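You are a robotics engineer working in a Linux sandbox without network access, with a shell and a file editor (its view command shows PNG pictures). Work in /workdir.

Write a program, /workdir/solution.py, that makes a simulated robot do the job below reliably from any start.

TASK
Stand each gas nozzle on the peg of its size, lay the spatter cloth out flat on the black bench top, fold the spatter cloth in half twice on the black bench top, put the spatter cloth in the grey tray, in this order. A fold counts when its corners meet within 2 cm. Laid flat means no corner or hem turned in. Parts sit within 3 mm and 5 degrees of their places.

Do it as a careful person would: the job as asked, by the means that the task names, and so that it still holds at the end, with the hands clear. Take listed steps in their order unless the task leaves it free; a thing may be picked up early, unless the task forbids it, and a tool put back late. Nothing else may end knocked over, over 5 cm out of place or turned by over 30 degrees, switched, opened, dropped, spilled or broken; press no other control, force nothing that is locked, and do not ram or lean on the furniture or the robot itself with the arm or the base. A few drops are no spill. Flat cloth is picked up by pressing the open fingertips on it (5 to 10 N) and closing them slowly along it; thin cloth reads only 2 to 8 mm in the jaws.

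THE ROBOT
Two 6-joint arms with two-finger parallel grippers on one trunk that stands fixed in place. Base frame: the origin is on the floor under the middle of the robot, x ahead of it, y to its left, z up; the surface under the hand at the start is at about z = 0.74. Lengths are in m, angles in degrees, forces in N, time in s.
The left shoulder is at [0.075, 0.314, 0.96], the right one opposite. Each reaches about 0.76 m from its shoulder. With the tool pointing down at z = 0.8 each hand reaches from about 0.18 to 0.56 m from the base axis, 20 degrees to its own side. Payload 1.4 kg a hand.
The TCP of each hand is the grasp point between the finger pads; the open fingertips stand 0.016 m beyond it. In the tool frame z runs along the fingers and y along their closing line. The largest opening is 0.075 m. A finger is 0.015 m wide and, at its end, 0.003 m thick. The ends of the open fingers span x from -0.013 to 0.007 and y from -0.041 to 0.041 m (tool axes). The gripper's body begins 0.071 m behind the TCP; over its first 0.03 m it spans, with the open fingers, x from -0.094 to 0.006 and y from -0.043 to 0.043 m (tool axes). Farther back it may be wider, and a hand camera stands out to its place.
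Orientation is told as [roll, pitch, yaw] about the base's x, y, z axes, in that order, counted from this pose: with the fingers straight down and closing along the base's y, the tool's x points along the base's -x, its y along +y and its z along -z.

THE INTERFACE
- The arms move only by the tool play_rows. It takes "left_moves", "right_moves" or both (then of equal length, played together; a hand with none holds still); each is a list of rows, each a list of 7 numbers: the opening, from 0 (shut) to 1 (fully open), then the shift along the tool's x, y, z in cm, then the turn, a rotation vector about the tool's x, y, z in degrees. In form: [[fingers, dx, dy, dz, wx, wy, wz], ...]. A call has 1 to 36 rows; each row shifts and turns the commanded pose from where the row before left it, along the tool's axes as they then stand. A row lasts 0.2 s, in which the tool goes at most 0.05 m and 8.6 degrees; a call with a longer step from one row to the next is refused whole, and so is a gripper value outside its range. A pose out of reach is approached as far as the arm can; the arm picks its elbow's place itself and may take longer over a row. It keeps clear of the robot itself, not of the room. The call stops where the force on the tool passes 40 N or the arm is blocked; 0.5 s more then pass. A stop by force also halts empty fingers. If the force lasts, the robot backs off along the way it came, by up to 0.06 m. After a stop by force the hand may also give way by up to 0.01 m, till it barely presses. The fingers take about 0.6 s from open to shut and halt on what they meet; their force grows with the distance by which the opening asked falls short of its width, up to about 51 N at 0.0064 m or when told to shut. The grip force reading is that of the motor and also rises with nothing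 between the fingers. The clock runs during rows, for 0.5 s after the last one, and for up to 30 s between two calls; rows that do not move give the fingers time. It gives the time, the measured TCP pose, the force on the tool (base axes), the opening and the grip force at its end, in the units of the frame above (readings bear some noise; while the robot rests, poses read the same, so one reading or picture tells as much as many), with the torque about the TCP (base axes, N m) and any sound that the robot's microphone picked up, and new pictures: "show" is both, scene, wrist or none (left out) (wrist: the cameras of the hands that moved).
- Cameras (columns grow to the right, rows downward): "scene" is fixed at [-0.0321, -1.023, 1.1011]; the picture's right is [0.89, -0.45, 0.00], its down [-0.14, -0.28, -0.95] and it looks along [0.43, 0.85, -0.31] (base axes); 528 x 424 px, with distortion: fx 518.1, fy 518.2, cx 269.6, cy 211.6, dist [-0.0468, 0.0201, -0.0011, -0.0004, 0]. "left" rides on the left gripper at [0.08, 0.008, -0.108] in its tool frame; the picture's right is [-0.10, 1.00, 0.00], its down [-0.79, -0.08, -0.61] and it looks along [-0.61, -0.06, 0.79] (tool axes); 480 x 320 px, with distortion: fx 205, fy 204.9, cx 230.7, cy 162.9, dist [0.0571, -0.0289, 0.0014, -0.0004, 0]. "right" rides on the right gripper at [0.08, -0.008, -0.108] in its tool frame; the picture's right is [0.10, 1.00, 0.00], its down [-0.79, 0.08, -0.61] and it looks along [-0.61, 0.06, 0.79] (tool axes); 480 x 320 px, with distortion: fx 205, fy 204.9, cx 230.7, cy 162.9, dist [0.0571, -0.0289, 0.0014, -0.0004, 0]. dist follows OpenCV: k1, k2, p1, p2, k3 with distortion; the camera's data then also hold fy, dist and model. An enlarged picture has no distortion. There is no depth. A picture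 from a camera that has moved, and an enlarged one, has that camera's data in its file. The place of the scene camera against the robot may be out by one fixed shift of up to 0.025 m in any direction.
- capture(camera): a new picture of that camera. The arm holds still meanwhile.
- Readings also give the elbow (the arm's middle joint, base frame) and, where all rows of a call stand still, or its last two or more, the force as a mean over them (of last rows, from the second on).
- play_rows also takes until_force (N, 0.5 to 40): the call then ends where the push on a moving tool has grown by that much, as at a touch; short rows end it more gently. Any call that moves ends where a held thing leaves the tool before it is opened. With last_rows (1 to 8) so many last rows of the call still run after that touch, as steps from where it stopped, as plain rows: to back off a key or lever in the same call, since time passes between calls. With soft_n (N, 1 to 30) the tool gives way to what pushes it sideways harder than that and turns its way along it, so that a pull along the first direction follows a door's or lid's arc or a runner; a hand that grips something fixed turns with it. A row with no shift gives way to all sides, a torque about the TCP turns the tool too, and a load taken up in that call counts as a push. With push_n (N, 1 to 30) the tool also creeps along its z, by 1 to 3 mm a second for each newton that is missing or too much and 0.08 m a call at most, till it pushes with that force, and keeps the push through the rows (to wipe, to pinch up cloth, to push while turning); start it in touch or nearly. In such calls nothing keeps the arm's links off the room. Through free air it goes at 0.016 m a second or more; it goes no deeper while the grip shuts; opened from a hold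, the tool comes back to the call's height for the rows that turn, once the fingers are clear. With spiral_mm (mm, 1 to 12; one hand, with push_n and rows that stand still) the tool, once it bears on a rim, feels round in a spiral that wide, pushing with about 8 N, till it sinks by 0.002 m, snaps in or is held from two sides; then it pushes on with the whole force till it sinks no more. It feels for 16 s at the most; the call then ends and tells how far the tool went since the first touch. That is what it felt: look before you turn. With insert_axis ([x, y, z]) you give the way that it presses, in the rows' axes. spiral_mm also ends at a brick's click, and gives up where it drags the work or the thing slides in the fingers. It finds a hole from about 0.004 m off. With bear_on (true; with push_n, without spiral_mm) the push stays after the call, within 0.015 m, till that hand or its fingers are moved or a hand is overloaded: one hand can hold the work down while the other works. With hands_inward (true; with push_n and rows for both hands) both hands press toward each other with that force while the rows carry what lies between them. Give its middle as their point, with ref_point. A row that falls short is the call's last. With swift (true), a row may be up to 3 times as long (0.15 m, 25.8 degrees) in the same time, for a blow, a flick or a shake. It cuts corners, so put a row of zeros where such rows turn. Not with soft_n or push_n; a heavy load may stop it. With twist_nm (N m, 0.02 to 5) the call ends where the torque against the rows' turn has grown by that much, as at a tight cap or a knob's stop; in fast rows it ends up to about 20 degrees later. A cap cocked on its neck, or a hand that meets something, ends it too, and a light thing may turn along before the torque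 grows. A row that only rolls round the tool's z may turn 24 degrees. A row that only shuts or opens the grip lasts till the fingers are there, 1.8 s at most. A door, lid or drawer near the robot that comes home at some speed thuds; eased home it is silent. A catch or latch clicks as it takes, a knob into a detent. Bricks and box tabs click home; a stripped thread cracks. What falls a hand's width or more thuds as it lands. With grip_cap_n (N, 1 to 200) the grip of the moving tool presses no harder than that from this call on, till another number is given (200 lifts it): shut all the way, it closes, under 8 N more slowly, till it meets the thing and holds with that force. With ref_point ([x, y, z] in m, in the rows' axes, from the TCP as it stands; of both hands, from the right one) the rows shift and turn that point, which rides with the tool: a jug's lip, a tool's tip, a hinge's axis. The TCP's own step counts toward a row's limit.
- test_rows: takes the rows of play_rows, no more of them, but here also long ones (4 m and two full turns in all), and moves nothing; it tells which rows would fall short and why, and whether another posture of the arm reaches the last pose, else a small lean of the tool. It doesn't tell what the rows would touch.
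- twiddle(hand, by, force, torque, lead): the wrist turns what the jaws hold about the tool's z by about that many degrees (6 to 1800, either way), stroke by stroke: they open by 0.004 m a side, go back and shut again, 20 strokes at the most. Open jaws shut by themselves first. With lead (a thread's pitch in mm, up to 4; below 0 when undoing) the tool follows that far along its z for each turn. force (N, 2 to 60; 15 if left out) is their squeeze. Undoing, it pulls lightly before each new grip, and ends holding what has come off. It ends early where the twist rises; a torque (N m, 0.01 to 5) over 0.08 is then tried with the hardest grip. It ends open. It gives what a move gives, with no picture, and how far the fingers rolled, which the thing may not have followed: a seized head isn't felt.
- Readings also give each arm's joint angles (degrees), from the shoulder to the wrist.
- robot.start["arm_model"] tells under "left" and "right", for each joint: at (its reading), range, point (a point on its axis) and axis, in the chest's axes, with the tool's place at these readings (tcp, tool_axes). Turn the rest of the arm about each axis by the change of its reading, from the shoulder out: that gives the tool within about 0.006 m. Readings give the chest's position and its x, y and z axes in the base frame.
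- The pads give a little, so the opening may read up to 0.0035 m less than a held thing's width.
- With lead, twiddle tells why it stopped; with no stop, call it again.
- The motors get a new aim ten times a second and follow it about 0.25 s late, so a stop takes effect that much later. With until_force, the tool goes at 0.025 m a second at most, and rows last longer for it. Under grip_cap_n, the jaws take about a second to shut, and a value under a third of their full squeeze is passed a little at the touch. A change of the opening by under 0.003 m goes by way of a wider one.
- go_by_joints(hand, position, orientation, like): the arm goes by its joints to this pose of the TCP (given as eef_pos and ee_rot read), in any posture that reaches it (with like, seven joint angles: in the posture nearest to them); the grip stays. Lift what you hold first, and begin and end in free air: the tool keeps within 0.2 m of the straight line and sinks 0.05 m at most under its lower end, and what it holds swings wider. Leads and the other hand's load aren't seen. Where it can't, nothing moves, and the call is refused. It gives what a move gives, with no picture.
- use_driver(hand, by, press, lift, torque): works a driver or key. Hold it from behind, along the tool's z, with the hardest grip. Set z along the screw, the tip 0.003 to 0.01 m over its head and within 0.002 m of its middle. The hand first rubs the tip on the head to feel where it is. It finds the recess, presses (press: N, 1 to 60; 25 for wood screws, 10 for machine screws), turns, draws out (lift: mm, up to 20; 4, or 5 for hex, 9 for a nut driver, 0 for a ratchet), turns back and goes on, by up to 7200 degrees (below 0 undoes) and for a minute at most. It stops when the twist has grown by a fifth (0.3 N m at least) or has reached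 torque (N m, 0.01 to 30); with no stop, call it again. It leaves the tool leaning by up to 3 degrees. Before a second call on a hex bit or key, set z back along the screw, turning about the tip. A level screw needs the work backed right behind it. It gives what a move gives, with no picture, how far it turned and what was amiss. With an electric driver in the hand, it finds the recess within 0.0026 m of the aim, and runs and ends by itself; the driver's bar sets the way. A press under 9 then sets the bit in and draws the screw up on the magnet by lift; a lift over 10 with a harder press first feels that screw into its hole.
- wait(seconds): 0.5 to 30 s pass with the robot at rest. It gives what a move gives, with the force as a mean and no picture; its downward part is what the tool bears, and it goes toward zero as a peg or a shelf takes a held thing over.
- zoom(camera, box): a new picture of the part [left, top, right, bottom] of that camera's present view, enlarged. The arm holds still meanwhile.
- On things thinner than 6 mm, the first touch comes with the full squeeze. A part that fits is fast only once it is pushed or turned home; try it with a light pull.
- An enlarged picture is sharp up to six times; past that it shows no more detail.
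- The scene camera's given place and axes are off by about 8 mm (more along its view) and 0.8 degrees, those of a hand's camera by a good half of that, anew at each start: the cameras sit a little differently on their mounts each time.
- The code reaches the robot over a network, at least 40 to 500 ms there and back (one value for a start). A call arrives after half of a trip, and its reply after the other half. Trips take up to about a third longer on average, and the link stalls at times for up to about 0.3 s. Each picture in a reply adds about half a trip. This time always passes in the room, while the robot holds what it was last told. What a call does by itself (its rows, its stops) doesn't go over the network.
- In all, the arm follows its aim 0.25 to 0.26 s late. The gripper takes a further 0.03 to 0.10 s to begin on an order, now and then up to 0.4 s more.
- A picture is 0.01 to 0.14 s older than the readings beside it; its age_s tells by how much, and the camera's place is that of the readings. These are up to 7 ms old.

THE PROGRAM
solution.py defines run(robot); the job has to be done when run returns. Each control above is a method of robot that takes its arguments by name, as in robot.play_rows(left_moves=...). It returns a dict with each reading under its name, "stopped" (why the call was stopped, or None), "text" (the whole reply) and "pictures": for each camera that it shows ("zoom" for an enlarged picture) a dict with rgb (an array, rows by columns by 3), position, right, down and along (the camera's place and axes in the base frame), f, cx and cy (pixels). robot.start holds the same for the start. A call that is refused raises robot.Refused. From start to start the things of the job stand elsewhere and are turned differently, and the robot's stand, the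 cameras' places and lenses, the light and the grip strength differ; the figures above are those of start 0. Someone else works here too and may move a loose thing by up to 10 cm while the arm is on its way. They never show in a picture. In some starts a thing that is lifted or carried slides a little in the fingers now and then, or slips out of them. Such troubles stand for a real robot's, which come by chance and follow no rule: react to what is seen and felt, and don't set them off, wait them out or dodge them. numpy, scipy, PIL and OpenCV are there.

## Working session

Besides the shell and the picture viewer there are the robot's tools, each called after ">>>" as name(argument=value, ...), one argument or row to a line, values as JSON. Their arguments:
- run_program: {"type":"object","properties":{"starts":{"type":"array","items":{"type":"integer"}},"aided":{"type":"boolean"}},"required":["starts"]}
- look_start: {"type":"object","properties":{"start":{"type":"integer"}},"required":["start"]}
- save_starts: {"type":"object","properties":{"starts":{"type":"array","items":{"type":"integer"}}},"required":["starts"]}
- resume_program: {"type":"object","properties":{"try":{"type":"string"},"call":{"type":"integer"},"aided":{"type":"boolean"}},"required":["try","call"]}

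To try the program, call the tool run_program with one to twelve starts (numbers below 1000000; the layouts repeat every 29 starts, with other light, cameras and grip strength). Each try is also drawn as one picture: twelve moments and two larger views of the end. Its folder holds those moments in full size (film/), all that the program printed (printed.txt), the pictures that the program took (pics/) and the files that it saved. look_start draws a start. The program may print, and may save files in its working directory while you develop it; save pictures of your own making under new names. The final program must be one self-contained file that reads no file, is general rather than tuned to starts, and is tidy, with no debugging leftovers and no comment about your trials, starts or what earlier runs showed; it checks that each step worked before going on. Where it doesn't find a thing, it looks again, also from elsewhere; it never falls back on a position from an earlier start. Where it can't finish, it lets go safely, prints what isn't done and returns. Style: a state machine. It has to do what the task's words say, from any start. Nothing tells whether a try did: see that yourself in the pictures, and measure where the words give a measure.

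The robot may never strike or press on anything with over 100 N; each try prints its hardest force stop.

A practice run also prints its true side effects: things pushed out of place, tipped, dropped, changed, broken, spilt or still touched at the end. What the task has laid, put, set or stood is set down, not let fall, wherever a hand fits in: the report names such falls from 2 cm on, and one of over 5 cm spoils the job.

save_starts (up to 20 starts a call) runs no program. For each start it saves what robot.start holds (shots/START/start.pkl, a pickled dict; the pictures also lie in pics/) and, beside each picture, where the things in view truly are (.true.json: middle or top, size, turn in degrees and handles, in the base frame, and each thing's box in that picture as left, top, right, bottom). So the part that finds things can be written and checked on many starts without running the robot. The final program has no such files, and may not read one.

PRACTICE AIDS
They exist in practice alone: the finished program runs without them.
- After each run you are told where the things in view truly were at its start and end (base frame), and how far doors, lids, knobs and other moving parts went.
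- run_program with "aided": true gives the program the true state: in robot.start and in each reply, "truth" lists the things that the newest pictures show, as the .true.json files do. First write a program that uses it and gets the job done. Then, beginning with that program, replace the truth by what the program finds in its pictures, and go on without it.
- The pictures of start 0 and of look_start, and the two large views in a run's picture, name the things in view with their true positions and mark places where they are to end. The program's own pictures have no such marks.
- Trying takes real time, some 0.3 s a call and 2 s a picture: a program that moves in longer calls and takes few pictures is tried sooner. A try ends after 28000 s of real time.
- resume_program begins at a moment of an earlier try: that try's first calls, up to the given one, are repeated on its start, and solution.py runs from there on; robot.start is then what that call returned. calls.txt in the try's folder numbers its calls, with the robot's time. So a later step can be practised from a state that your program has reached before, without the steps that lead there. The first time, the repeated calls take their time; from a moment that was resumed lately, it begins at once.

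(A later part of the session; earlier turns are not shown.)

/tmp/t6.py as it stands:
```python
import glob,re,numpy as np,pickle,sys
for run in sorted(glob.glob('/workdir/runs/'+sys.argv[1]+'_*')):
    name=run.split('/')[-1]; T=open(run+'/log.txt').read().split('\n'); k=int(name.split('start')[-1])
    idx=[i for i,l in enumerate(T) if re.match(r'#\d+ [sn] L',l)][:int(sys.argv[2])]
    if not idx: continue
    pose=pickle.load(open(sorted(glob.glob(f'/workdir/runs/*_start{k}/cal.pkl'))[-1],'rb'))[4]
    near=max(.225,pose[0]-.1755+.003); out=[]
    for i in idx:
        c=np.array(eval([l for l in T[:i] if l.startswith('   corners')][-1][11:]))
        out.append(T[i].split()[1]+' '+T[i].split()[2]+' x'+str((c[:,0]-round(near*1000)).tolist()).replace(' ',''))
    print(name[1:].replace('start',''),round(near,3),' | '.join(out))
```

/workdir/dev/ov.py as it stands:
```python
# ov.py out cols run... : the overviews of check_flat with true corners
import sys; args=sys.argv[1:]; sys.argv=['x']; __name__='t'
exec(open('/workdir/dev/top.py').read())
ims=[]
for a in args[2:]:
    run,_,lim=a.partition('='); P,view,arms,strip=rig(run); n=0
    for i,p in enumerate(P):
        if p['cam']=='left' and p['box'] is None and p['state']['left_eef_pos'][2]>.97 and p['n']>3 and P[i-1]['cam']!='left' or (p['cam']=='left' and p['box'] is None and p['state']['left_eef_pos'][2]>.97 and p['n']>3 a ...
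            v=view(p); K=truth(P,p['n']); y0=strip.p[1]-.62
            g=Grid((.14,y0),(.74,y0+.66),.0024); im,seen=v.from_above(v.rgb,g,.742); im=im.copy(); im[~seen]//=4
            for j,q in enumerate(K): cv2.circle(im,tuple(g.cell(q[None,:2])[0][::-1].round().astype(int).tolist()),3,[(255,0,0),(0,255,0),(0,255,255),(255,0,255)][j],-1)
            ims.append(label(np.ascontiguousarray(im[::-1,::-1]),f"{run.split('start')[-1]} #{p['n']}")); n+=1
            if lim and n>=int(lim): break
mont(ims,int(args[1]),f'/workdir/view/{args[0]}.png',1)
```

>>> run_program(
  starts=[13,21,14,26,17,16,15,28,7,9,19,22],
  aided=true,
)

```text
start 13: the program ran to its end; ended at 775 s after 449 calls; force stops 0; side effects: none; picture: runs/088_start13/film.png
truly, at the start (base frame, m): ten millimetre gas nozzle middle [0.314, 0.54, 0.756], turned 133.0 degrees; thirteen millimetre gas nozzle middle [0.326, 0.598, 0.758], turned 101.0 degrees; sixteen millimetre gas nozzle middle [0.33, 0.645, 0.759], turned 124.0 degrees; nineteen millimetre gas nozzle middle [0.566, 0.495, 0.761], turned 91.0 degrees; twenty-two millimetre gas nozzle middle [0.439, 0.523, 0.762], turned 78.0 degrees; twenty-five millimetre gas nozzle middle [0.404, 0.636, 0.763], turned 177.0 degrees; spatter cloth middle [0.496, 0.102, 0.745], its own corners [[0.457, 0.078, 0.744], [0.33, -0.095, 0.741], [0.372, 0.031, 0.742], [0.706, 0.284, 0.76]], 52% lying open; black bench top top [0.6, 0.12, 0.74], turned -90.0 degrees; grey tray top [0.465, -0.275, 0.744], turned -101.0 degrees; grey tray middle [0.465, -0.275, 0.757], turned -101.0 degrees
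truly, at the end (base frame, m): ten millimetre gas nozzle middle [0.314, 0.54, 0.756], turned 133.0 degrees; thirteen millimetre gas nozzle middle [0.326, 0.598, 0.758], turned 101.0 degrees; nineteen millimetre gas nozzle middle [0.566, 0.495, 0.761], turned 91.0 degrees; twenty-two millimetre gas nozzle middle [0.439, 0.523, 0.762], turned 78.0 degrees; twenty-five millimetre gas nozzle middle [0.404, 0.636, 0.763], turned 177.0 degrees; spatter cloth middle [0.456, -0.282, 0.749], its own corners [[0.398, -0.169, 0.751], [0.386, -0.169, 0.745], [0.383, -0.159, 0.746], [0.39, -0.166, 0.749]], 27% lying open; black bench top top [0.6, 0.12, 0.74], turned -90.0 degrees; grey tray top [0.465, -0.275, 0.744], turned -101.0 degrees; grey tray middle [0.465, -0.275, 0.757], turned -101.0 degrees
#50 s L[-12,-3,-62,-3] s[431,347,413,342]b15 2.0 2.6
#82 n L[-20,-5,-53,-14] s[414,344,409,332]b26 2.6/2.7
#114 f L[-7,-42,-34,-34] s[420,293,422,291]b14 2.1/2.7
#152 n L[-4,-16,-22,7] s[422,340,423,345]b25 2.0/1.5
#181 f L[-3,-71,-5,-48] s[430,286,437,306]b10 2.2/2.1
#215 n L[-1,-29,-6,2] s[434,324,434,357]b28 2.6/2.1
#249 f L[-2,-63,-11,-36] s[424,275,421,305]b8 2.2/2.1
#295 n L[-1,-5,-10,5] s[434,347,436,357]b9 2.3/0.0 1.6
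#325 f1 [-5,12][-4,10] s[183,433,170,434]b10 turn_l 2.3/2.6
#366 f2 y-6 M28 [-13,-6,10][8,-5,4][11,4,1] 2.6/6.3
#420 q M22 [9,-17,6][11,-5,4][12,4,1] s[199,217,175,216]b5 put_in
#448 tray M19 [2,-12,11][4,-3,9][9,5,6] out94 done5 13.8
real 1864

start 21: the program ran to its end; ended at 723 s after 412 calls; force stops 0; side effects: none; picture: runs/088_start21/film.png
truly, at the start (base frame, m): ten millimetre gas nozzle middle [0.378, 0.471, 0.756], turned 170.0 degrees; thirteen millimetre gas nozzle middle [0.285, 0.463, 0.758], turned 46.0 degrees; sixteen millimetre gas nozzle middle [0.468, 0.596, 0.759], turned -119.0 degrees; nineteen millimetre gas nozzle middle [0.408, 0.623, 0.761], turned 20.0 degrees; twenty-two millimetre gas nozzle middle [0.387, 0.542, 0.762], turned 0.0 degrees; twenty-five millimetre gas nozzle middle [0.571, 0.507, 0.763], turned -29.0 degrees; spatter cloth middle [0.515, 0.141, 0.745], its own corners [[0.477, 0.116, 0.744], [0.351, -0.058, 0.741], [0.393, 0.073, 0.742], [0.729, 0.32, 0.752]], 52% lying open; black bench top top [0.6, 0.12, 0.74], turned -90.0 degrees; grey tray top [0.555, -0.311, 0.744], turned -92.0 degrees
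truly, at the end (base frame, m): ten millimetre gas nozzle middle [0.378, 0.471, 0.756], turned 170.0 degrees; thirteen millimetre gas nozzle middle [0.285, 0.463, 0.758], turned 46.0 degrees; sixteen millimetre gas nozzle middle [0.468, 0.596, 0.759], turned -119.0 degrees; nineteen millimetre gas nozzle middle [0.408, 0.623, 0.761], turned 20.0 degrees; twenty-two millimetre gas nozzle middle [0.387, 0.542, 0.762], turned 0.0 degrees; twenty-five millimetre gas nozzle middle [0.571, 0.507, 0.763], turned -29.0 degrees; spatter cloth middle [0.524, -0.312, 0.751], its own corners [[0.481, -0.31, 0.75], [0.438, -0.265, 0.745], [0.416, -0.242, 0.765], [0.423, -0.195, 0.775]], 28% lying open; black bench top top [0.6, 0.12, 0.74], turned -90.0 degrees; grey tray top [0.555, -0.311, 0.744], turned -92.0 degrees; grey tray middle [0.555, -0.311, 0.757], turned -92.0 degrees
#48 s L[-15,-25,1,-1] s[406,344,447,348]b11 2.7 2.7
#83 n L[-5,-9,0,4] s[426,347,444,350]b17 2.5/2.7
#130 f L[-3,-71,-7,-50] s[439,287,426,300]b7 2.1/0.0 2.1
#174 n L[-2,-1,-7,1] s[436,352,440,342]b8 2.3/0.0 2.3
#201 f1 [-62,34][-5,32] s[178,439,171,442]b36 turn_l 2.5/2.7
#241 f2 y1 M151 [-78,-90,27][37,6,8][16,25,1] 2.5/3.4
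#275 q M167 [-86,-76,22][59,6,8][19,27,1] s[202,185,171,231]b20 wipe
#328 q M173 [-93,-71,9][63,5,6][22,27,1] s[206,183,192,233]b22 put_in
put_in_tray: the fingers do not hold all layers of the cloth
#384 q M156 [-71,-45,6][72,19,8][26,29,1] s[197,188,191,223]b9 put_in 3.2
#411 tray M131 [-43,-45,10][69,19,35][22,23,25] out110 done5 10.3
real 1781

start 14: the program ran to its end; ended at 800 s after 439 calls; force stops 0; side effects: none; picture: runs/088_start14/film.png
truly, at the start (base frame, m): ten millimetre gas nozzle middle [0.405, 0.496, 0.756], turned 58.0 degrees; thirteen millimetre gas nozzle middle [0.295, 0.395, 0.758], turned -3.0 degrees; sixteen millimetre gas nozzle middle [0.34, 0.44, 0.759], turned -85.0 degrees; nineteen millimetre gas nozzle middle [0.488, 0.425, 0.761], turned 105.0 degrees; twenty-two millimetre gas nozzle middle [0.538, 0.446, 0.762], turned 90.0 degrees; twenty-five millimetre gas nozzle middle [0.411, 0.404, 0.763], turned 34.0 degrees; spatter cloth middle [0.346, 0.026, 0.745], its own corners [[0.308, 0.0, 0.744], [0.187, -0.177, 0.741], [0.226, -0.05, 0.742], [0.541, 0.222, 0.765]], 52% lying open; black bench top top [0.5, 0.02, 0.74], turned -90.0 degrees; grey tray top [0.422, -0.388, 0.744], turned -93.0 degrees; wide bush middle [0.345, 0.84, 0.757], turned -90.0 degrees; corner boss middle [0.4, 0.84, 0.757], turned -90.0 degrees; wide bush middle [0.345, 0.89, 0.757], turned -90.0 degrees
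truly, at the end (base frame, m): ten millimetre gas nozzle middle [0.405, 0.496, 0.756], turned 58.0 degrees; thirteen millimetre gas nozzle middle [0.295, 0.395, 0.758], turned -3.0 degrees; sixteen millimetre gas nozzle middle [0.34, 0.44, 0.759], turned -85.0 degrees; nineteen millimetre gas nozzle middle [0.488, 0.425, 0.761], turned 105.0 degrees; twenty-two millimetre gas nozzle middle [0.538, 0.446, 0.762], turned 90.0 degrees; twenty-five millimetre gas nozzle middle [0.411, 0.404, 0.763], turned 34.0 degrees; spatter cloth middle [0.412, -0.394, 0.749], its own corners [[0.315, -0.305, 0.746], [0.333, -0.291, 0.745], [0.321, -0.282, 0.746], [0.322, -0.298, 0.748]], 27% lying open; black bench top top [0.5, 0.02, 0.74], turned -90.0 degrees; grey tray top [0.422, -0.388, 0.744], turned -93.0 degrees; grey tray middle [0.422, -0.388, 0.757], turned -93.0 degrees; wide bush middle [0.345, 0.84, 0.757], turned -90.0 degrees; corner boss middle [0.4, 0.84, 0.757], turned -90.0 degrees
#51 s L[-54,-2,-2,-107] s[415,347,442,275]b70 2.2 1.8
#79 s0 L[-36,0,-5,-5] s[407,357,442,340]b7
#108 s01 L[-33,-10,-9,4] s[407,349,435,347]b10
#139 n L[-4,-23,-7,-29] s[418,340,437,317]b9 2.2/2.3
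#173 n L[-11,-38,-3,-32] s[420,322,438,313]b14 2.3/2.2
#205 f L[-18,-56,-13,-71] s[423,301,409,296]b14 2.2/2.2
#235 n L[-2,-1,-11,4] s[438,350,428,352]b18 2.3/2.3
#260 f1 [-6,11][-4,8] s[176,440,181,452]b13 turn_l 2.3/2.3
#302 f2 y-7 M30 [-10,-19,8][4,-7,5][9,4,3] 2.4/5.5
#358 q M17 [0,-1,5][6,-4,5][14,9,4] s[184,218,171,216]b14 put_in
put_in_tray: the fingers do not hold all layers of the cloth
#412 q M18 [-3,13,3][9,3,5][14,8,4] s[190,222,182,217]b20 put_in 3.4
#438 tray M24 [-15,17,6][-8,11,8][8,12,6] out99 done5 12.2
real 1732

start 26: the program ran to its end; ended at 719 s after 385 calls; force stops 0; side effects: none; picture: runs/088_start26/film.png
truly, at the start (base frame, m): ten millimetre gas nozzle middle [0.401, 0.4, 0.756], turned -73.0 degrees; thirteen millimetre gas nozzle middle [0.32, 0.406, 0.758], turned 57.0 degrees; sixteen millimetre gas nozzle middle [0.377, 0.469, 0.759], turned 83.0 degrees; nineteen millimetre gas nozzle middle [0.273, 0.432, 0.761], turned -87.0 degrees; twenty-two millimetre gas nozzle middle [0.229, 0.371, 0.762], turned 40.0 degrees; twenty-five millimetre gas nozzle middle [0.28, 0.31, 0.763], turned -149.0 degrees; spatter cloth middle [0.391, -0.102, 0.745], its own corners [[0.352, -0.128, 0.744], [0.232, -0.305, 0.741], [0.271, -0.177, 0.742], [0.587, 0.092, 0.765]], 51% lying open; black bench top top [0.5, -0.08, 0.74], turned -90.0 degrees; grey tray top [0.376, -0.462, 0.744], turned -82.0 degrees; nozzle leaflet middle [0.695, 0.247, 0.873], turned -91.0 degrees
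truly, at the end (base frame, m): thirteen millimetre gas nozzle middle [0.32, 0.406, 0.758], turned 57.0 degrees; sixteen millimetre gas nozzle middle [0.377, 0.469, 0.759], turned 83.0 degrees; nineteen millimetre gas nozzle middle [0.273, 0.432, 0.761], turned -87.0 degrees; twenty-two millimetre gas nozzle middle [0.229, 0.371, 0.762], turned 40.0 degrees; twenty-five millimetre gas nozzle middle [0.28, 0.31, 0.763], turned -149.0 degrees; spatter cloth middle [0.366, -0.488, 0.749], its own corners [[0.255, -0.419, 0.754], [0.275, -0.399, 0.745], [0.263, -0.396, 0.747], [0.258, -0.395, 0.75]], 28% lying open; black bench top top [0.5, -0.08, 0.74], turned -90.0 degrees; grey tray top [0.376, -0.462, 0.744], turned -82.0 degrees; grey tray middle [0.376, -0.462, 0.757], turned -82.0 degrees; wide bush middle [0.345, 0.74, 0.757], turned -90.0 degrees; corner boss middle [0.4, 0.74, 0.757], turned -90.0 degrees; corner boss middle [0.45, 0.74, 0.757], turned -90.0 degrees; corner boss middle [0.45, 0.79, 0.757], turned -90.0 degrees
#50 s L[-24,-47,-1,0] s[390,343,452,354]b8 2.1 2.5
#73 s1 L[-22,-9,-9,2] s[416,346,447,357]b8
#106 n L[-2,-36,-2,5] s[412,338,452,356]b8 2.3/2.3
#157 n L[-3,-33,-2,5] s[414,343,452,357]b6 0.0/2.3 2.7
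#201 f L[-5,-81,-3,-42] s[440,277,445,314]b26 2.1/0.0 1.5
#232 n L[-6,4,-1,-11] s[431,363,440,351]b12 2.3/2.3
#259 f1 [-11,8][-22,9] s[181,442,180,452]b17 turn_l 2.3/2.3
#300 f2 y-8 M29 [-10,16,22][10,25,6][11,18,2] 2.5/4.8
#356 q M25 [5,22,9][11,22,5][10,15,2] s[192,227,189,227]b17 put_in
#384 tray M30 [-17,22,14][6,16,10][5,12,7] out95 done5 11.3
real 1617

start 17: the program ran to its end; ended at 521 s after 269 calls; force stops 0; side effects: none; picture: runs/088_start17/film.png
truly, at the start (base frame, m): ten millimetre gas nozzle middle [0.581, 0.482, 0.756], turned 22.0 degrees; thirteen millimetre gas nozzle middle [0.456, 0.399, 0.758], turned -76.0 degrees; sixteen millimetre gas nozzle middle [0.408, 0.298, 0.759], turned 171.0 degrees; nineteen millimetre gas nozzle middle [0.53, 0.393, 0.761], turned 13.0 degrees; twenty-two millimetre gas nozzle middle [0.595, 0.36, 0.762], turned 129.0 degrees; twenty-five millimetre gas nozzle middle [0.286, 0.37, 0.763], turned 22.0 degrees; spatter cloth middle [0.406, -0.053, 0.745], its own corners [[0.367, -0.079, 0.744], [0.246, -0.255, 0.741], [0.285, -0.128, 0.742], [0.602, 0.142, 0.765]], 52% lying open; black bench top top [0.55, -0.08, 0.74], turned -90.0 degrees; grey tray top [0.437, -0.46, 0.744], turned -85.0 degrees; wide bush middle [0.395, 0.74, 0.757], turned -90.0 degrees; corner boss middle [0.45, 0.74, 0.757], turned -90.0 degrees; wide bush middle [0.395, 0.79, 0.757], turned -90.0 degrees; slotted top plate middle [0.32, 0.835, 0.766], turned -90.0 degrees; corner boss middle [0.5, 0.74, 0.757], turned -90.0 degrees; corner boss middle [0.45, 0.79, 0.757], turned -90.0 degrees; grey tray middle [0.437, -0.46, 0.757], turned -85.0 degrees
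truly, at the end (base frame, m): ten millimetre gas nozzle middle [0.581, 0.482, 0.756], turned 22.0 degrees; thirteen millimetre gas nozzle middle [0.456, 0.399, 0.758], turned -76.0 degrees; sixteen millimetre gas nozzle middle [0.408, 0.298, 0.759], turned 171.0 degrees; nineteen millimetre gas nozzle middle [0.53, 0.393, 0.761], turned 13.0 degrees; twenty-two millimetre gas nozzle middle [0.595, 0.36, 0.762], turned 129.0 degrees; twenty-five millimetre gas nozzle middle [0.286, 0.37, 0.763], turned 22.0 degrees; spatter cloth middle [0.3, -0.119, 0.75], its own corners [[0.279, 0.043, 0.755], [0.389, -0.244, 0.741], [0.299, -0.212, 0.756], [0.236, 0.042, 0.741]], 30% lying open; black bench top top [0.55, -0.08, 0.74], turned -90.0 degrees; grey tray top [0.437, -0.46, 0.744], turned -85.0 degrees; grey tray middle [0.437, -0.46, 0.757], turned -85.0 degrees; wide bush middle [0.395, 0.74, 0.757], turned -90.0 degrees; corner boss middle [0.45, 0.74, 0.757], turned -90.0 degrees; corner boss middle [0.5, 0.74, 0.757], turned -90.0 degrees; corner boss middle [0.45, 0.79, 0.757], turned -90.0 degrees
#44 s L[-15,-21,-3,-3] s[413,365,470,349]b13 2.3 2.4
#76 n L[-5,2,-10,-6] s[439,355,438,342]b8 2.5/2.3
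#106 f L[-10,-46,-3,-41] s[435,310,443,308]b35 2.1/4.0
#139 n L[-5,3,-4,0] s[435,348,444,349]b11 2.2/2.4
#163 f1 [21,4][-4,3] s[167,441,179,449]b10 turn_l 2.3/2.3
#180 f1 [5,21][-12,-1] s[176,431,92,450]b90 unfold
unfold: the left hand does not reach the cloth
#230 s L[-79,-243,-154,-332] s[175,268,193,295]b64 2.3 1.4
#253 s L[-133,-254,-178,-307] s[123,238,146,301]b63 2.3/3.3
spread_out: a corner of the cloth is not where it was
#268 s L[-133,-254,-178,-307] s[231,142,269,155]b66
Not done: lay the cloth flat; fold the cloth once; fold the cloth twice; put the cloth in the tray
real 1123

start 16: the program ran to its end; ended at 420 s after 258 calls; force stops 0; side effects: none; picture: runs/088_start16/film.png
truly, at the start (base frame, m): ten millimetre gas nozzle middle [0.509, 0.462, 0.756], turned 104.0 degrees; thirteen millimetre gas nozzle middle [0.572, 0.454, 0.758], turned 134.0 degrees; sixteen millimetre gas nozzle middle [0.584, 0.519, 0.759], turned -167.0 degrees; nineteen millimetre gas nozzle middle [0.449, 0.542, 0.761], turned -46.0 degrees; twenty-two millimetre gas nozzle middle [0.389, 0.542, 0.762], turned -120.0 degrees; twenty-five millimetre gas nozzle middle [0.351, 0.387, 0.763], turned 68.0 degrees; spatter cloth middle [0.45, 0.046, 0.745], its own corners [[0.417, 0.014, 0.744], [0.323, -0.178, 0.741], [0.342, -0.046, 0.742], [0.614, 0.269, 0.765]], 51% lying open; black bench top top [0.6, 0.02, 0.74], turned -90.0 degrees; grey tray top [0.45, -0.38, 0.744], turned -72.0 degrees; wide bush middle [0.445, 0.84, 0.757], turned -90.0 degrees; grey tray middle [0.45, -0.38, 0.757], turned -72.0 degrees
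truly, at the end (base frame, m): ten millimetre gas nozzle middle [0.509, 0.462, 0.756], turned 104.0 degrees; thirteen millimetre gas nozzle middle [0.572, 0.454, 0.758], turned 134.0 degrees; sixteen millimetre gas nozzle middle [0.584, 0.519, 0.759], turned -167.0 degrees; nineteen millimetre gas nozzle middle [0.449, 0.542, 0.761], turned -46.0 degrees; twenty-five millimetre gas nozzle middle [0.351, 0.387, 0.763], turned 68.0 degrees; spatter cloth middle [0.493, 0.033, 0.742], its own corners [[0.328, 0.268, 0.741], [0.318, -0.169, 0.741], [0.611, -0.198, 0.743], [0.675, 0.229, 0.741]], 91% lying open; black bench top top [0.6, 0.02, 0.74], turned -90.0 degrees; grey tray top [0.45, -0.38, 0.744], turned -72.0 degrees; grey tray middle [0.45, -0.38, 0.757], turned -72.0 degrees
#46 s L[-19,-5,-2,1] s[417,347,443,348]b4 2.6 2.6
#78 n L[0,3,-5,3] s[438,352,437,355]b11 2.3/2.3
fold_first: the cloth is not held at its middle
#107 s L[-2,-96,-2,-97] s[440,259,440,254]b5 2.3/2.3
#126 s0 L[-10,-102,-6,-99] s[433,255,439,251]b4
#145 s01 L[-2,-95,-6,-94] s[441,262,439,259]b5
#168 s013 L[-2,-101,-18,-77] s[443,256,428,271]b6
#191 s0132 L[-2,-85,-30,-67] s[442,275,442,279]b21
#231 n L[-1,-4,-5,4] s[441,360,404,360]b6 2.3/2.3
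Not done: lay the cloth flat; fold the cloth once; fold the cloth twice; put the cloth in the tray
real 898

start 15: the program ran to its end; ended at 464 s after 292 calls; force stops 0; side effects: none; picture: runs/088_start15/film.png
truly, at the start (base frame, m): ten millimetre gas nozzle middle [0.484, 0.332, 0.756], turned 55.0 degrees; thirteen millimetre gas nozzle middle [0.242, 0.337, 0.758], turned 8.0 degrees; sixteen millimetre gas nozzle middle [0.338, 0.437, 0.759], turned 64.0 degrees; nineteen millimetre gas nozzle middle [0.273, 0.418, 0.761], turned -112.0 degrees; twenty-two millimetre gas nozzle middle [0.481, 0.428, 0.762], turned 149.0 degrees; twenty-five millimetre gas nozzle middle [0.236, 0.484, 0.763], turned -33.0 degrees; spatter cloth middle [0.349, -0.047, 0.745], its own corners [[0.315, -0.076, 0.745], [0.214, -0.27, 0.744], [0.239, -0.135, 0.742], [0.515, 0.175, 0.766]], 52% lying open; black bench top top [0.5, -0.03, 0.74], turned -90.0 degrees; grey tray top [0.316, -0.401, 0.744], turned -89.0 degrees; nozzle leaflet middle [0.708, 0.29, 0.873], turned -86.0 degrees; grey tray middle [0.316, -0.401, 0.757], turned -89.0 degrees
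truly, at the end (base frame, m): ten millimetre gas nozzle middle [0.484, 0.332, 0.756], turned 55.0 degrees; thirteen millimetre gas nozzle middle [0.242, 0.337, 0.758], turned 8.0 degrees; sixteen millimetre gas nozzle middle [0.338, 0.437, 0.759], turned 64.0 degrees; nineteen millimetre gas nozzle middle [0.273, 0.418, 0.761], turned -112.0 degrees; twenty-two millimetre gas nozzle middle [0.481, 0.428, 0.762], turned 149.0 degrees; twenty-five millimetre gas nozzle middle [0.236, 0.484, 0.763], turned -33.0 degrees; spatter cloth middle [0.379, 0.017, 0.743], its own corners [[0.202, 0.221, 0.748], [0.213, -0.199, 0.741], [0.541, -0.201, 0.741], [0.529, 0.223, 0.741]], 93% lying open; black bench top top [0.5, -0.03, 0.74], turned -90.0 degrees; grey tray top [0.407, -0.342, 0.744], turned -128.0 degrees; grey tray middle [0.407, -0.342, 0.757], turned -128.0 degrees
#75 s L[-51,-79,-3,-9] s[409,276,442,339]b67 6.7 0.0 0.0 2.8
#98 s1 L[-48,-100,-14,-1] s[362,288,442,346]b71
#119 s10 L[-27,-65,-8,-3] s[413,293,456,326]b66
#149 n L[-8,-61,-3,-15] s[432,296,446,331]b9 3.0/3.0
#167 n1 L[-18,-39,-3,-1] s[430,313,451,330]b5
#196 f L[-12,-54,-16,-67] s[429,307,422,292]b24 2.3/2.1
#227 n L[-11,-33,-7,-10] s[426,325,432,344]b20 2.3/1.8
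#265 f L[-15,-77,-18,-65] s[429,272,427,315]b14 0.0/2.1 2.5
Not done: lay the cloth flat; fold the cloth once; fold the cloth twice; put the cloth in the tray
real 1080

start 28: the program ran to its end; ended at 111 s after 71 calls; force stops 0; side effects: none; picture: runs/088_start28/film.png
truly, at the start (base frame, m): ten millimetre gas nozzle middle [0.365, 0.436, 0.756], turned 17.0 degrees; thirteen millimetre gas nozzle middle [0.541, 0.446, 0.758], turned 177.0 degrees; sixteen millimetre gas nozzle middle [0.304, 0.436, 0.759], turned -139.0 degrees; nineteen millimetre gas nozzle middle [0.586, 0.397, 0.761], turned -110.0 degrees; twenty-two millimetre gas nozzle middle [0.429, 0.44, 0.762], turned -164.0 degrees; twenty-five millimetre gas nozzle middle [0.559, 0.498, 0.763], turned 62.0 degrees; spatter cloth middle [0.492, 0.013, 0.745], its own corners [[0.466, -0.02, 0.744], [0.397, -0.228, 0.745], [0.397, -0.09, 0.742], [0.623, 0.258, 0.764]], 52% lying open; black bench top top [0.6, 0.02, 0.74], turned -90.0 degrees; grey tray top [0.488, -0.378, 0.744], turned -104.0 degrees; wide bush middle [0.445, 0.84, 0.757], turned -90.0 degrees
truly, at the end (base frame, m): ten millimetre gas nozzle middle [0.365, 0.436, 0.756], turned 17.0 degrees; thirteen millimetre gas nozzle middle [0.541, 0.446, 0.758], turned 177.0 degrees; sixteen millimetre gas nozzle middle [0.304, 0.436, 0.759], turned -139.0 degrees; nineteen millimetre gas nozzle middle [0.586, 0.397, 0.761], turned -110.0 degrees; twenty-two millimetre gas nozzle middle [0.429, 0.44, 0.762], turned -164.0 degrees; twenty-five millimetre gas nozzle middle [0.559, 0.498, 0.763], turned 62.0 degrees; spatter cloth middle [0.387, -0.017, 0.755], its own corners [[0.369, 0.063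, 0.741], [0.553, -0.096, 0.745], [0.466, -0.046, 0.741], [0.335, 0.143, 0.752]], 28% lying open; black bench top top [0.6, 0.02, 0.74], turned -90.0 degrees; grey tray top [0.563, -0.269, 0.744], turned -131.0 degrees; grey tray middle [0.563, -0.269, 0.757], turned -131.0 degrees
spread_out: a corner of the cloth is not where it was
#28 s L[-221,-212,-25,-31] s[16,355,13,355]b135
#52 s L[-197,-250,-210,-263] s[153,172,162,63]b70 3.4/2.9
spread_out: a corner of the cloth is not where it was
#70 s L[-197,-250,-210,-263] s[203,179,127,306]b116
Not done: lay the cloth flat; fold the cloth once; fold the cloth twice; put the cloth in the tray
real 220

start 7: the program ran to its end; ended at 710 s after 430 calls; force stops 0; side effects: none; picture: runs/088_start7/film.png
truly, at the start (base frame, m): ten millimetre gas nozzle middle [0.244, 0.352, 0.756], turned -46.0 degrees; thirteen millimetre gas nozzle middle [0.499, 0.365, 0.758], turned 28.0 degrees; sixteen millimetre gas nozzle middle [0.296, 0.468, 0.759], turned -110.0 degrees; nineteen millimetre gas nozzle middle [0.531, 0.294, 0.761], turned -95.0 degrees; twenty-two millimetre gas nozzle middle [0.297, 0.315, 0.762], turned -102.0 degrees; twenty-five millimetre gas nozzle middle [0.361, 0.326, 0.763], turned 100.0 degrees; spatter cloth middle [0.41, -0.058, 0.745], its own corners [[0.373, -0.088, 0.744], [0.269, -0.274, 0.741], [0.296, -0.144, 0.742], [0.598, 0.147, 0.757]], 52% lying open; black bench top top [0.5, -0.08, 0.74], turned -90.0 degrees; grey tray top [0.374, -0.487, 0.744], turned -98.0 degrees; wide bush middle [0.345, 0.74, 0.757], turned -90.0 degrees; corner boss middle [0.4, 0.74, 0.757], turned -90.0 degrees; wide bush middle [0.345, 0.79, 0.757], turned -90.0 degrees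; corner boss middle [0.45, 0.74, 0.757], turned -90.0 degrees; corner boss middle [0.4, 0.79, 0.757], turned -90.0 degrees; slotted top plate middle [0.27, 0.835, 0.766], turned -90.0 degrees
truly, at the end (base frame, m): ten millimetre gas nozzle middle [0.244, 0.352, 0.756], turned -46.0 degrees; sixteen millimetre gas nozzle middle [0.296, 0.468, 0.759], turned -110.0 degrees; twenty-two millimetre gas nozzle middle [0.297, 0.315, 0.762], turned -102.0 degrees; twenty-five millimetre gas nozzle middle [0.361, 0.326, 0.763], turned 100.0 degrees; spatter cloth middle [0.407, -0.147, 0.746], its own corners [[0.337, -0.042, 0.748], [0.334, -0.037, 0.741], [0.327, -0.031, 0.743], [0.335, -0.037, 0.745]], 26% lying open; black bench top top [0.5, -0.08, 0.74], turned -90.0 degrees; grey tray top [0.374, -0.487, 0.744], turned -98.0 degrees; grey tray middle [0.374, -0.487, 0.757], turned -98.0 degrees; wide bush middle [0.345, 0.74, 0.757], turned -90.0 degrees; corner boss middle [0.4, 0.74, 0.757], turned -90.0 degrees; wide bush middle [0.345, 0.79, 0.757], turned -90.0 degrees; corner boss middle [0.45, 0.74, 0.757], turned -90.0 degrees; corner boss middle [0.4, 0.79, 0.757], turned -90.0 degrees; slotted top plate middle [0.27, 0.835, 0.766], turned -90.0 degrees; corner boss middle [0.45, 0.79, 0.757], turned -90.0 degrees
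#45 s L[-49,-1,-81,-66] s[420,362,393,280]b5 2.5 2.2
#65 s3 L[-11,2,-90,-12] s[429,359,391,311]b17
#98 n L[-1,-46,-60,-15] s[439,312,408,343]b11 2.2/2.2
#118 n3 L[-19,0,-48,-16] s[428,353,417,327]b22
#154 f L[-29,-81,-86,-16] s[417,275,398,326]b15 1.8/2.2
#186 n L[-1,4,-13,0] s[439,359,431,357]b9 2.5/2.5
#208 f1 [-13,3][-5,4] s[183,441,177,449]b5 turn_l 2.9/2.9
#250 f2 y-7 M43 [-38,-2,10][-13,-3,14][3,6,3] 2.5/4.7
#306 q M17 [-9,-3,10][-2,-2,5][4,6,3] s[188,220,182,211]b9 put_in
put_in_tray: the fingers do not hold all layers of the cloth
#359 q M16 [-4,-6,8][-1,-3,5][5,6,3] s[183,228,188,221]b7 put_in 4.0
put_in_tray: the fingers do not hold all layers of the cloth
#410 q M14 [-3,-2,9][0,-2,5][6,7,3] s[180,229,181,220]b8 put_in 4.0
put_in_tray: the fingers do not hold all layers of the cloth
Not done: put the cloth in the tray
real 1702

start 9: the program ran to its end; ended at 489 s after 295 calls; force stops 0; side effects: none; picture: runs/088_start9/film.png
truly, at the start (base frame, m): ten millimetre gas nozzle middle [0.324, 0.467, 0.756], turned -64.0 degrees; thirteen millimetre gas nozzle middle [0.531, 0.441, 0.758], turned 64.0 degrees; sixteen millimetre gas nozzle middle [0.394, 0.433, 0.759], turned 120.0 degrees; nineteen millimetre gas nozzle middle [0.451, 0.391, 0.761], turned 170.0 degrees; twenty-two millimetre gas nozzle middle [0.674, 0.578, 0.762], turned 68.0 degrees; twenty-five millimetre gas nozzle middle [0.646, 0.404, 0.763], turned -13.0 degrees; spatter cloth middle [0.481, 0.056, 0.745], its own corners [[0.445, 0.027, 0.744], [0.34, -0.159, 0.741], [0.368, -0.029, 0.742], [0.659, 0.268, 0.765]], 51% lying open; black bench top top [0.6, 0.02, 0.74], turned -90.0 degrees; grey tray top [0.552, -0.376, 0.744], turned -103.0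 degrees
truly, at the end (base frame, m): ten millimetre gas nozzle middle [0.324, 0.467, 0.756], turned -64.0 degrees; thirteen millimetre gas nozzle middle [0.531, 0.441, 0.758], turned 64.0 degrees; sixteen millimetre gas nozzle middle [0.394, 0.433, 0.759], turned 120.0 degrees; nineteen millimetre gas nozzle middle [0.451, 0.391, 0.761], turned 170.0 degrees; twenty-two millimetre gas nozzle middle [0.674, 0.578, 0.762], turned 68.0 degrees; twenty-five millimetre gas nozzle middle [0.646, 0.404, 0.763], turned -13.0 degrees; spatter cloth middle [0.532, -0.39, 0.749], its own corners [[0.456, -0.294, 0.749], [0.451, -0.285, 0.745], [0.451, -0.269, 0.749], [0.459, -0.287, 0.749]], 28% lying open; black bench top top [0.6, 0.02, 0.74], turned -90.0 degrees; grey tray top [0.552, -0.376, 0.744], turned -103.0 degrees; grey tray middle [0.552, -0.376, 0.757], turned -103.0 degrees
#49 s L[-19,-5,-11,5] s[423,353,425,358]b22 2.0 2.4
#85 n L[-1,-1,-8,3] s[443,352,434,348]b9 2.4/2.8
#112 f1 [-8,11][-2,7] s[172,438,173,448]b9 turn_l 2.8/2.4
#154 f2 y-9 M30 [-15,-18,11][-1,-8,11][7,2,4] 2.4/4.4
#209 q M19 [0,-13,7][3,-8,5][10,3,4] s[199,220,172,217]b11 put_in
put_in_tray: the fingers do not hold all layers of the cloth
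#266 q M15 [-3,-3,4][5,-8,5][11,2,4] s[198,210,173,216]b20 put_in 3.6
#294 tray M25 [-8,-7,9][0,-8,9][16,3,9] out100 done5 10.4
real 1189

start 19: the program ran to its end; ended at 470 s after 283 calls; force stops 0; side effects: none; picture: runs/088_start19/film.png
truly, at the start (base frame, m): ten millimetre gas nozzle middle [0.467, 0.511, 0.756], turned 60.0 degrees; thirteen millimetre gas nozzle middle [0.606, 0.463, 0.758], turned 38.0 degrees; sixteen millimetre gas nozzle middle [0.603, 0.4, 0.759], turned 104.0 degrees; nineteen millimetre gas nozzle middle [0.492, 0.409, 0.761], turned -12.0 degrees; twenty-two millimetre gas nozzle middle [0.345, 0.403, 0.762], turned 43.0 degrees; twenty-five millimetre gas nozzle middle [0.4, 0.502, 0.763], turned 41.0 degrees; spatter cloth middle [0.446, 0.015, 0.745], its own corners [[0.404, -0.006, 0.744], [0.265, -0.169, 0.741], [0.317, -0.046, 0.742], [0.668, 0.178, 0.76]], 51% lying open; black bench top top [0.55, 0.02, 0.74], turned -90.0 degrees; grey tray top [0.449, -0.389, 0.744], turned -92.0 degrees; grey tray middle [0.449, -0.389, 0.757], turned -92.0 degrees; wide bush middle [0.395, 0.84, 0.757], turned -90.0 degrees
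truly, at the end (base frame, m): ten millimetre gas nozzle middle [0.467, 0.511, 0.756], turned 60.0 degrees; thirteen millimetre gas nozzle middle [0.606, 0.463, 0.758], turned 38.0 degrees; sixteen millimetre gas nozzle middle [0.603, 0.4, 0.759], turned 104.0 degrees; nineteen millimetre gas nozzle middle [0.492, 0.409, 0.761], turned -12.0 degrees; twenty-two millimetre gas nozzle middle [0.345, 0.403, 0.762], turned 43.0 degrees; twenty-five millimetre gas nozzle middle [0.4, 0.502, 0.763], turned 41.0 degrees; spatter cloth middle [0.407, 0.007, 0.741], its own corners [[0.237, 0.228, 0.741], [0.228, -0.199, 0.741], [0.579, -0.211, 0.742], [0.575, 0.225, 0.741]], 99% lying open; black bench top top [0.55, 0.02, 0.74], turned -90.0 degrees; grey tray top [0.449, -0.389, 0.744], turned -92.0 degrees; grey tray middle [0.449, -0.389, 0.757], turned -92.0 degrees
#50 s L[-21,-40,-2,-4] s[396,345,442,336]b9 2.4 2.4
#73 s1 L[-27,-35,-13,4] s[385,331,421,350]b11
#110 n L[-14,-13,-2,-6] s[424,343,440,336]b7 2.2/2.4
#147 n L[-17,-4,-3,-12] s[415,354,441,336]b6 2.2/2.4
#194 f L[-9,-41,-14,-59] s[386,259,357,263]b7 1.9/0.0 1.6
spread_out: a corner of the cloth is not where it was
#210 s L[-9,-41,-14,-59] s[425,316,419,293]b36
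#231 s3 L[-10,-1,-32,-12] s[417,328,398,326]b33
#252 s32 L[-7,-13,-33,-3] s[429,345,416,342]b39
Not done: lay the cloth flat; fold the cloth once; fold the cloth twice; put the cloth in the tray
real 959

start 22: the program ran to its end; ended at 662 s after 411 calls; force stops 0; side effects: none; picture: runs/088_start22/film.png
truly, at the start (base frame, m): ten millimetre gas nozzle middle [0.364, 0.447, 0.756], turned -70.0 degrees; thirteen millimetre gas nozzle middle [0.334, 0.523, 0.758], turned -20.0 degrees; sixteen millimetre gas nozzle middle [0.26, 0.543, 0.759], turned -109.0 degrees; nineteen millimetre gas nozzle middle [0.553, 0.397, 0.761], turned -17.0 degrees; twenty-two millimetre gas nozzle middle [0.474, 0.46, 0.762], turned -128.0 degrees; twenty-five millimetre gas nozzle middle [0.29, 0.457, 0.763], turned 60.0 degrees; spatter cloth middle [0.406, 0.011, 0.745], its own corners [[0.368, -0.015, 0.744], [0.247, -0.192, 0.741], [0.286, -0.064, 0.742], [0.601, 0.207, 0.765]], 52% lying open; black bench top top [0.5, 0.02, 0.74], turned -90.0 degrees; grey tray top [0.382, -0.388, 0.744], turned -92.0 degrees; nozzle leaflet middle [0.707, 0.264, 0.873], turned -86.0 degrees; grey tray middle [0.382, -0.388, 0.757], turned -92.0 degrees
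truly, at the end (base frame, m): ten millimetre gas nozzle middle [0.364, 0.447, 0.756], turned -70.0 degrees; thirteen millimetre gas nozzle middle [0.334, 0.523, 0.758], turned -20.0 degrees; sixteen millimetre gas nozzle middle [0.26, 0.543, 0.759], turned -109.0 degrees; nineteen millimetre gas nozzle middle [0.553, 0.397, 0.761], turned -17.0 degrees; twenty-two millimetre gas nozzle middle [0.474, 0.46, 0.762], turned -128.0 degrees; twenty-five millimetre gas nozzle middle [0.29, 0.457, 0.763], turned 60.0 degrees; spatter cloth middle [0.371, -0.381, 0.75], its own corners [[0.293, -0.302, 0.749], [0.294, -0.265, 0.746], [0.28, -0.262, 0.748], [0.308, -0.271, 0.759]], 28% lying open; black bench top top [0.5, 0.02, 0.74], turned -90.0 degrees; grey tray top [0.382, -0.388, 0.744], turned -92.0 degrees; grey tray middle [0.382, -0.388, 0.757], turned -92.0 degrees; wide bush middle [0.345, 0.84, 0.757], turned -90.0 degrees; corner boss middle [0.4, 0.84, 0.757], turned -90.0 degrees
#46 s L[-30,-38,0,1] s[402,328,444,353]b52 2.3 2.6
#70 s1 L[-30,-6,-9,3] s[413,350,434,354]b7
#105 n L[-2,-14,-1,5] s[428,348,445,354]b6 2.3/2.3
#140 n L[-2,-18,-2,6] s[438,330,440,352]b10 2.3/2.1
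lay_far_hem: the cloth has slipped out
#169 f L[-21,1,-19,-112] s[425,351,403,276]b92 2.1/1.8
#198 n L[-3,5,-2,-9] s[435,356,441,340]b10 2.3/2.3
#227 f1 [-19,8][-5,11] s[166,439,177,459]b16 turn_l 2.3/2.3
#274 f2 y-6 M190 [-129,-115,41][-13,4,20][1,18,3] 2.9/4.4
#330 q M174 [-148,-68,16][8,-5,17][3,17,2] s[158,219,184,208]b21 put_in
put_in_tray: the fingers do not hold all layers of the cloth
#386 q M29 [-7,-1,6][5,-9,13][4,18,2] s[159,229,185,207]b24 put_in 3.4
#410 tray M42 [-37,-2,9][-5,-14,19][2,14,8] out124 done5 11.2
real 1515
```

```bash
cd /workdir; python /tmp/t6.py '088' 3
```

```text
88_13 0.287 s L[-12,-3,-62,-3] x[13,-16,330,350] | n L[-20,-5,-53,-14] x[-5,-47,296,324] | n L[-4,-16,-22,7] x[3,-16,317,356]
88_14 0.225 s L[-54,-2,-2,-107] x[79,-10,338,314] | n L[-4,-23,-7,-29] x[-31,-17,310,290] | n L[-11,-38,-3,-32] x[-26,-2,310,291]
88_15 0.225 s L[-51,-79,-3,-9] x[-39,54,325,299] | n L[-8,-61,-3,-15] x[-48,-15,273,286] | n L[-11,-33,-7,-10] x[-28,-18,299,312]
88_16 0.299 s L[-19,-5,-2,1] x[-36,-21,324,315] | n L[0,3,-5,3] x[-44,-36,317,309] | s L[-2,-96,-2,-97] x[-14,-7,247,239]
88_17 0.242 s L[-15,-21,-3,-3] x[-10,-10,318,337] | n L[-5,2,-10,-6] x[-30,-28,324,314] | n L[-5,3,-4,0] x[-25,-28,325,325]
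88_19 0.227 s L[-21,-40,-2,-4] x[-6,35,344,340] | n L[-14,-13,-2,-6] x[4,4,341,348] | n L[-17,-4,-3,-12] x[4,-5,341,342]
88_21 0.293 s L[-15,-25,1,-1] x[-12,-11,312,337] | n L[-5,-9,0,4] x[-21,-33,307,332] | n L[-2,-1,-7,1] x[-29,-22,327,322]
88_22 0.225 s L[-30,-38,0,1] x[-25,20,331,326] | n L[-2,-14,-1,5] x[-40,-26,310,315] | n L[-2,-18,-2,6] x[-51,-18,314,305]
88_26 0.225 s L[-24,-47,-1,0] x[-27,18,320,323] | n L[-2,-36,-2,5] x[-37,-10,304,318] | n L[-3,-33,-2,5] x[-45,-13,304,310]
88_28 0.291 s L[-221,-212,-25,-31] x[175,106,106,332] | s L[-197,-250,-210,-263] x[78,262,175,44] | s L[-197,-250,-210,-263] x[78,262,175,44]
88_7 0.225 s L[-49,-1,-81,-66] x[37,-38,310,316] | n L[-1,-46,-60,-15] x[-30,-38,265,296] | n L[-1,4,-13,0] x[-32,-45,309,318]
88_9 0.299 s L[-19,-5,-11,5] x[-57,1,344,295] | n L[-1,-1,-8,3] x[-28,-28,321,325]
```

```bash
cd /workdir; python dev/ov.py a 7 088_start26=6 088_start22=6 088_start14=7 088_start19=7 088_start15=5 088_start28=2
```

```text
(no output)
```

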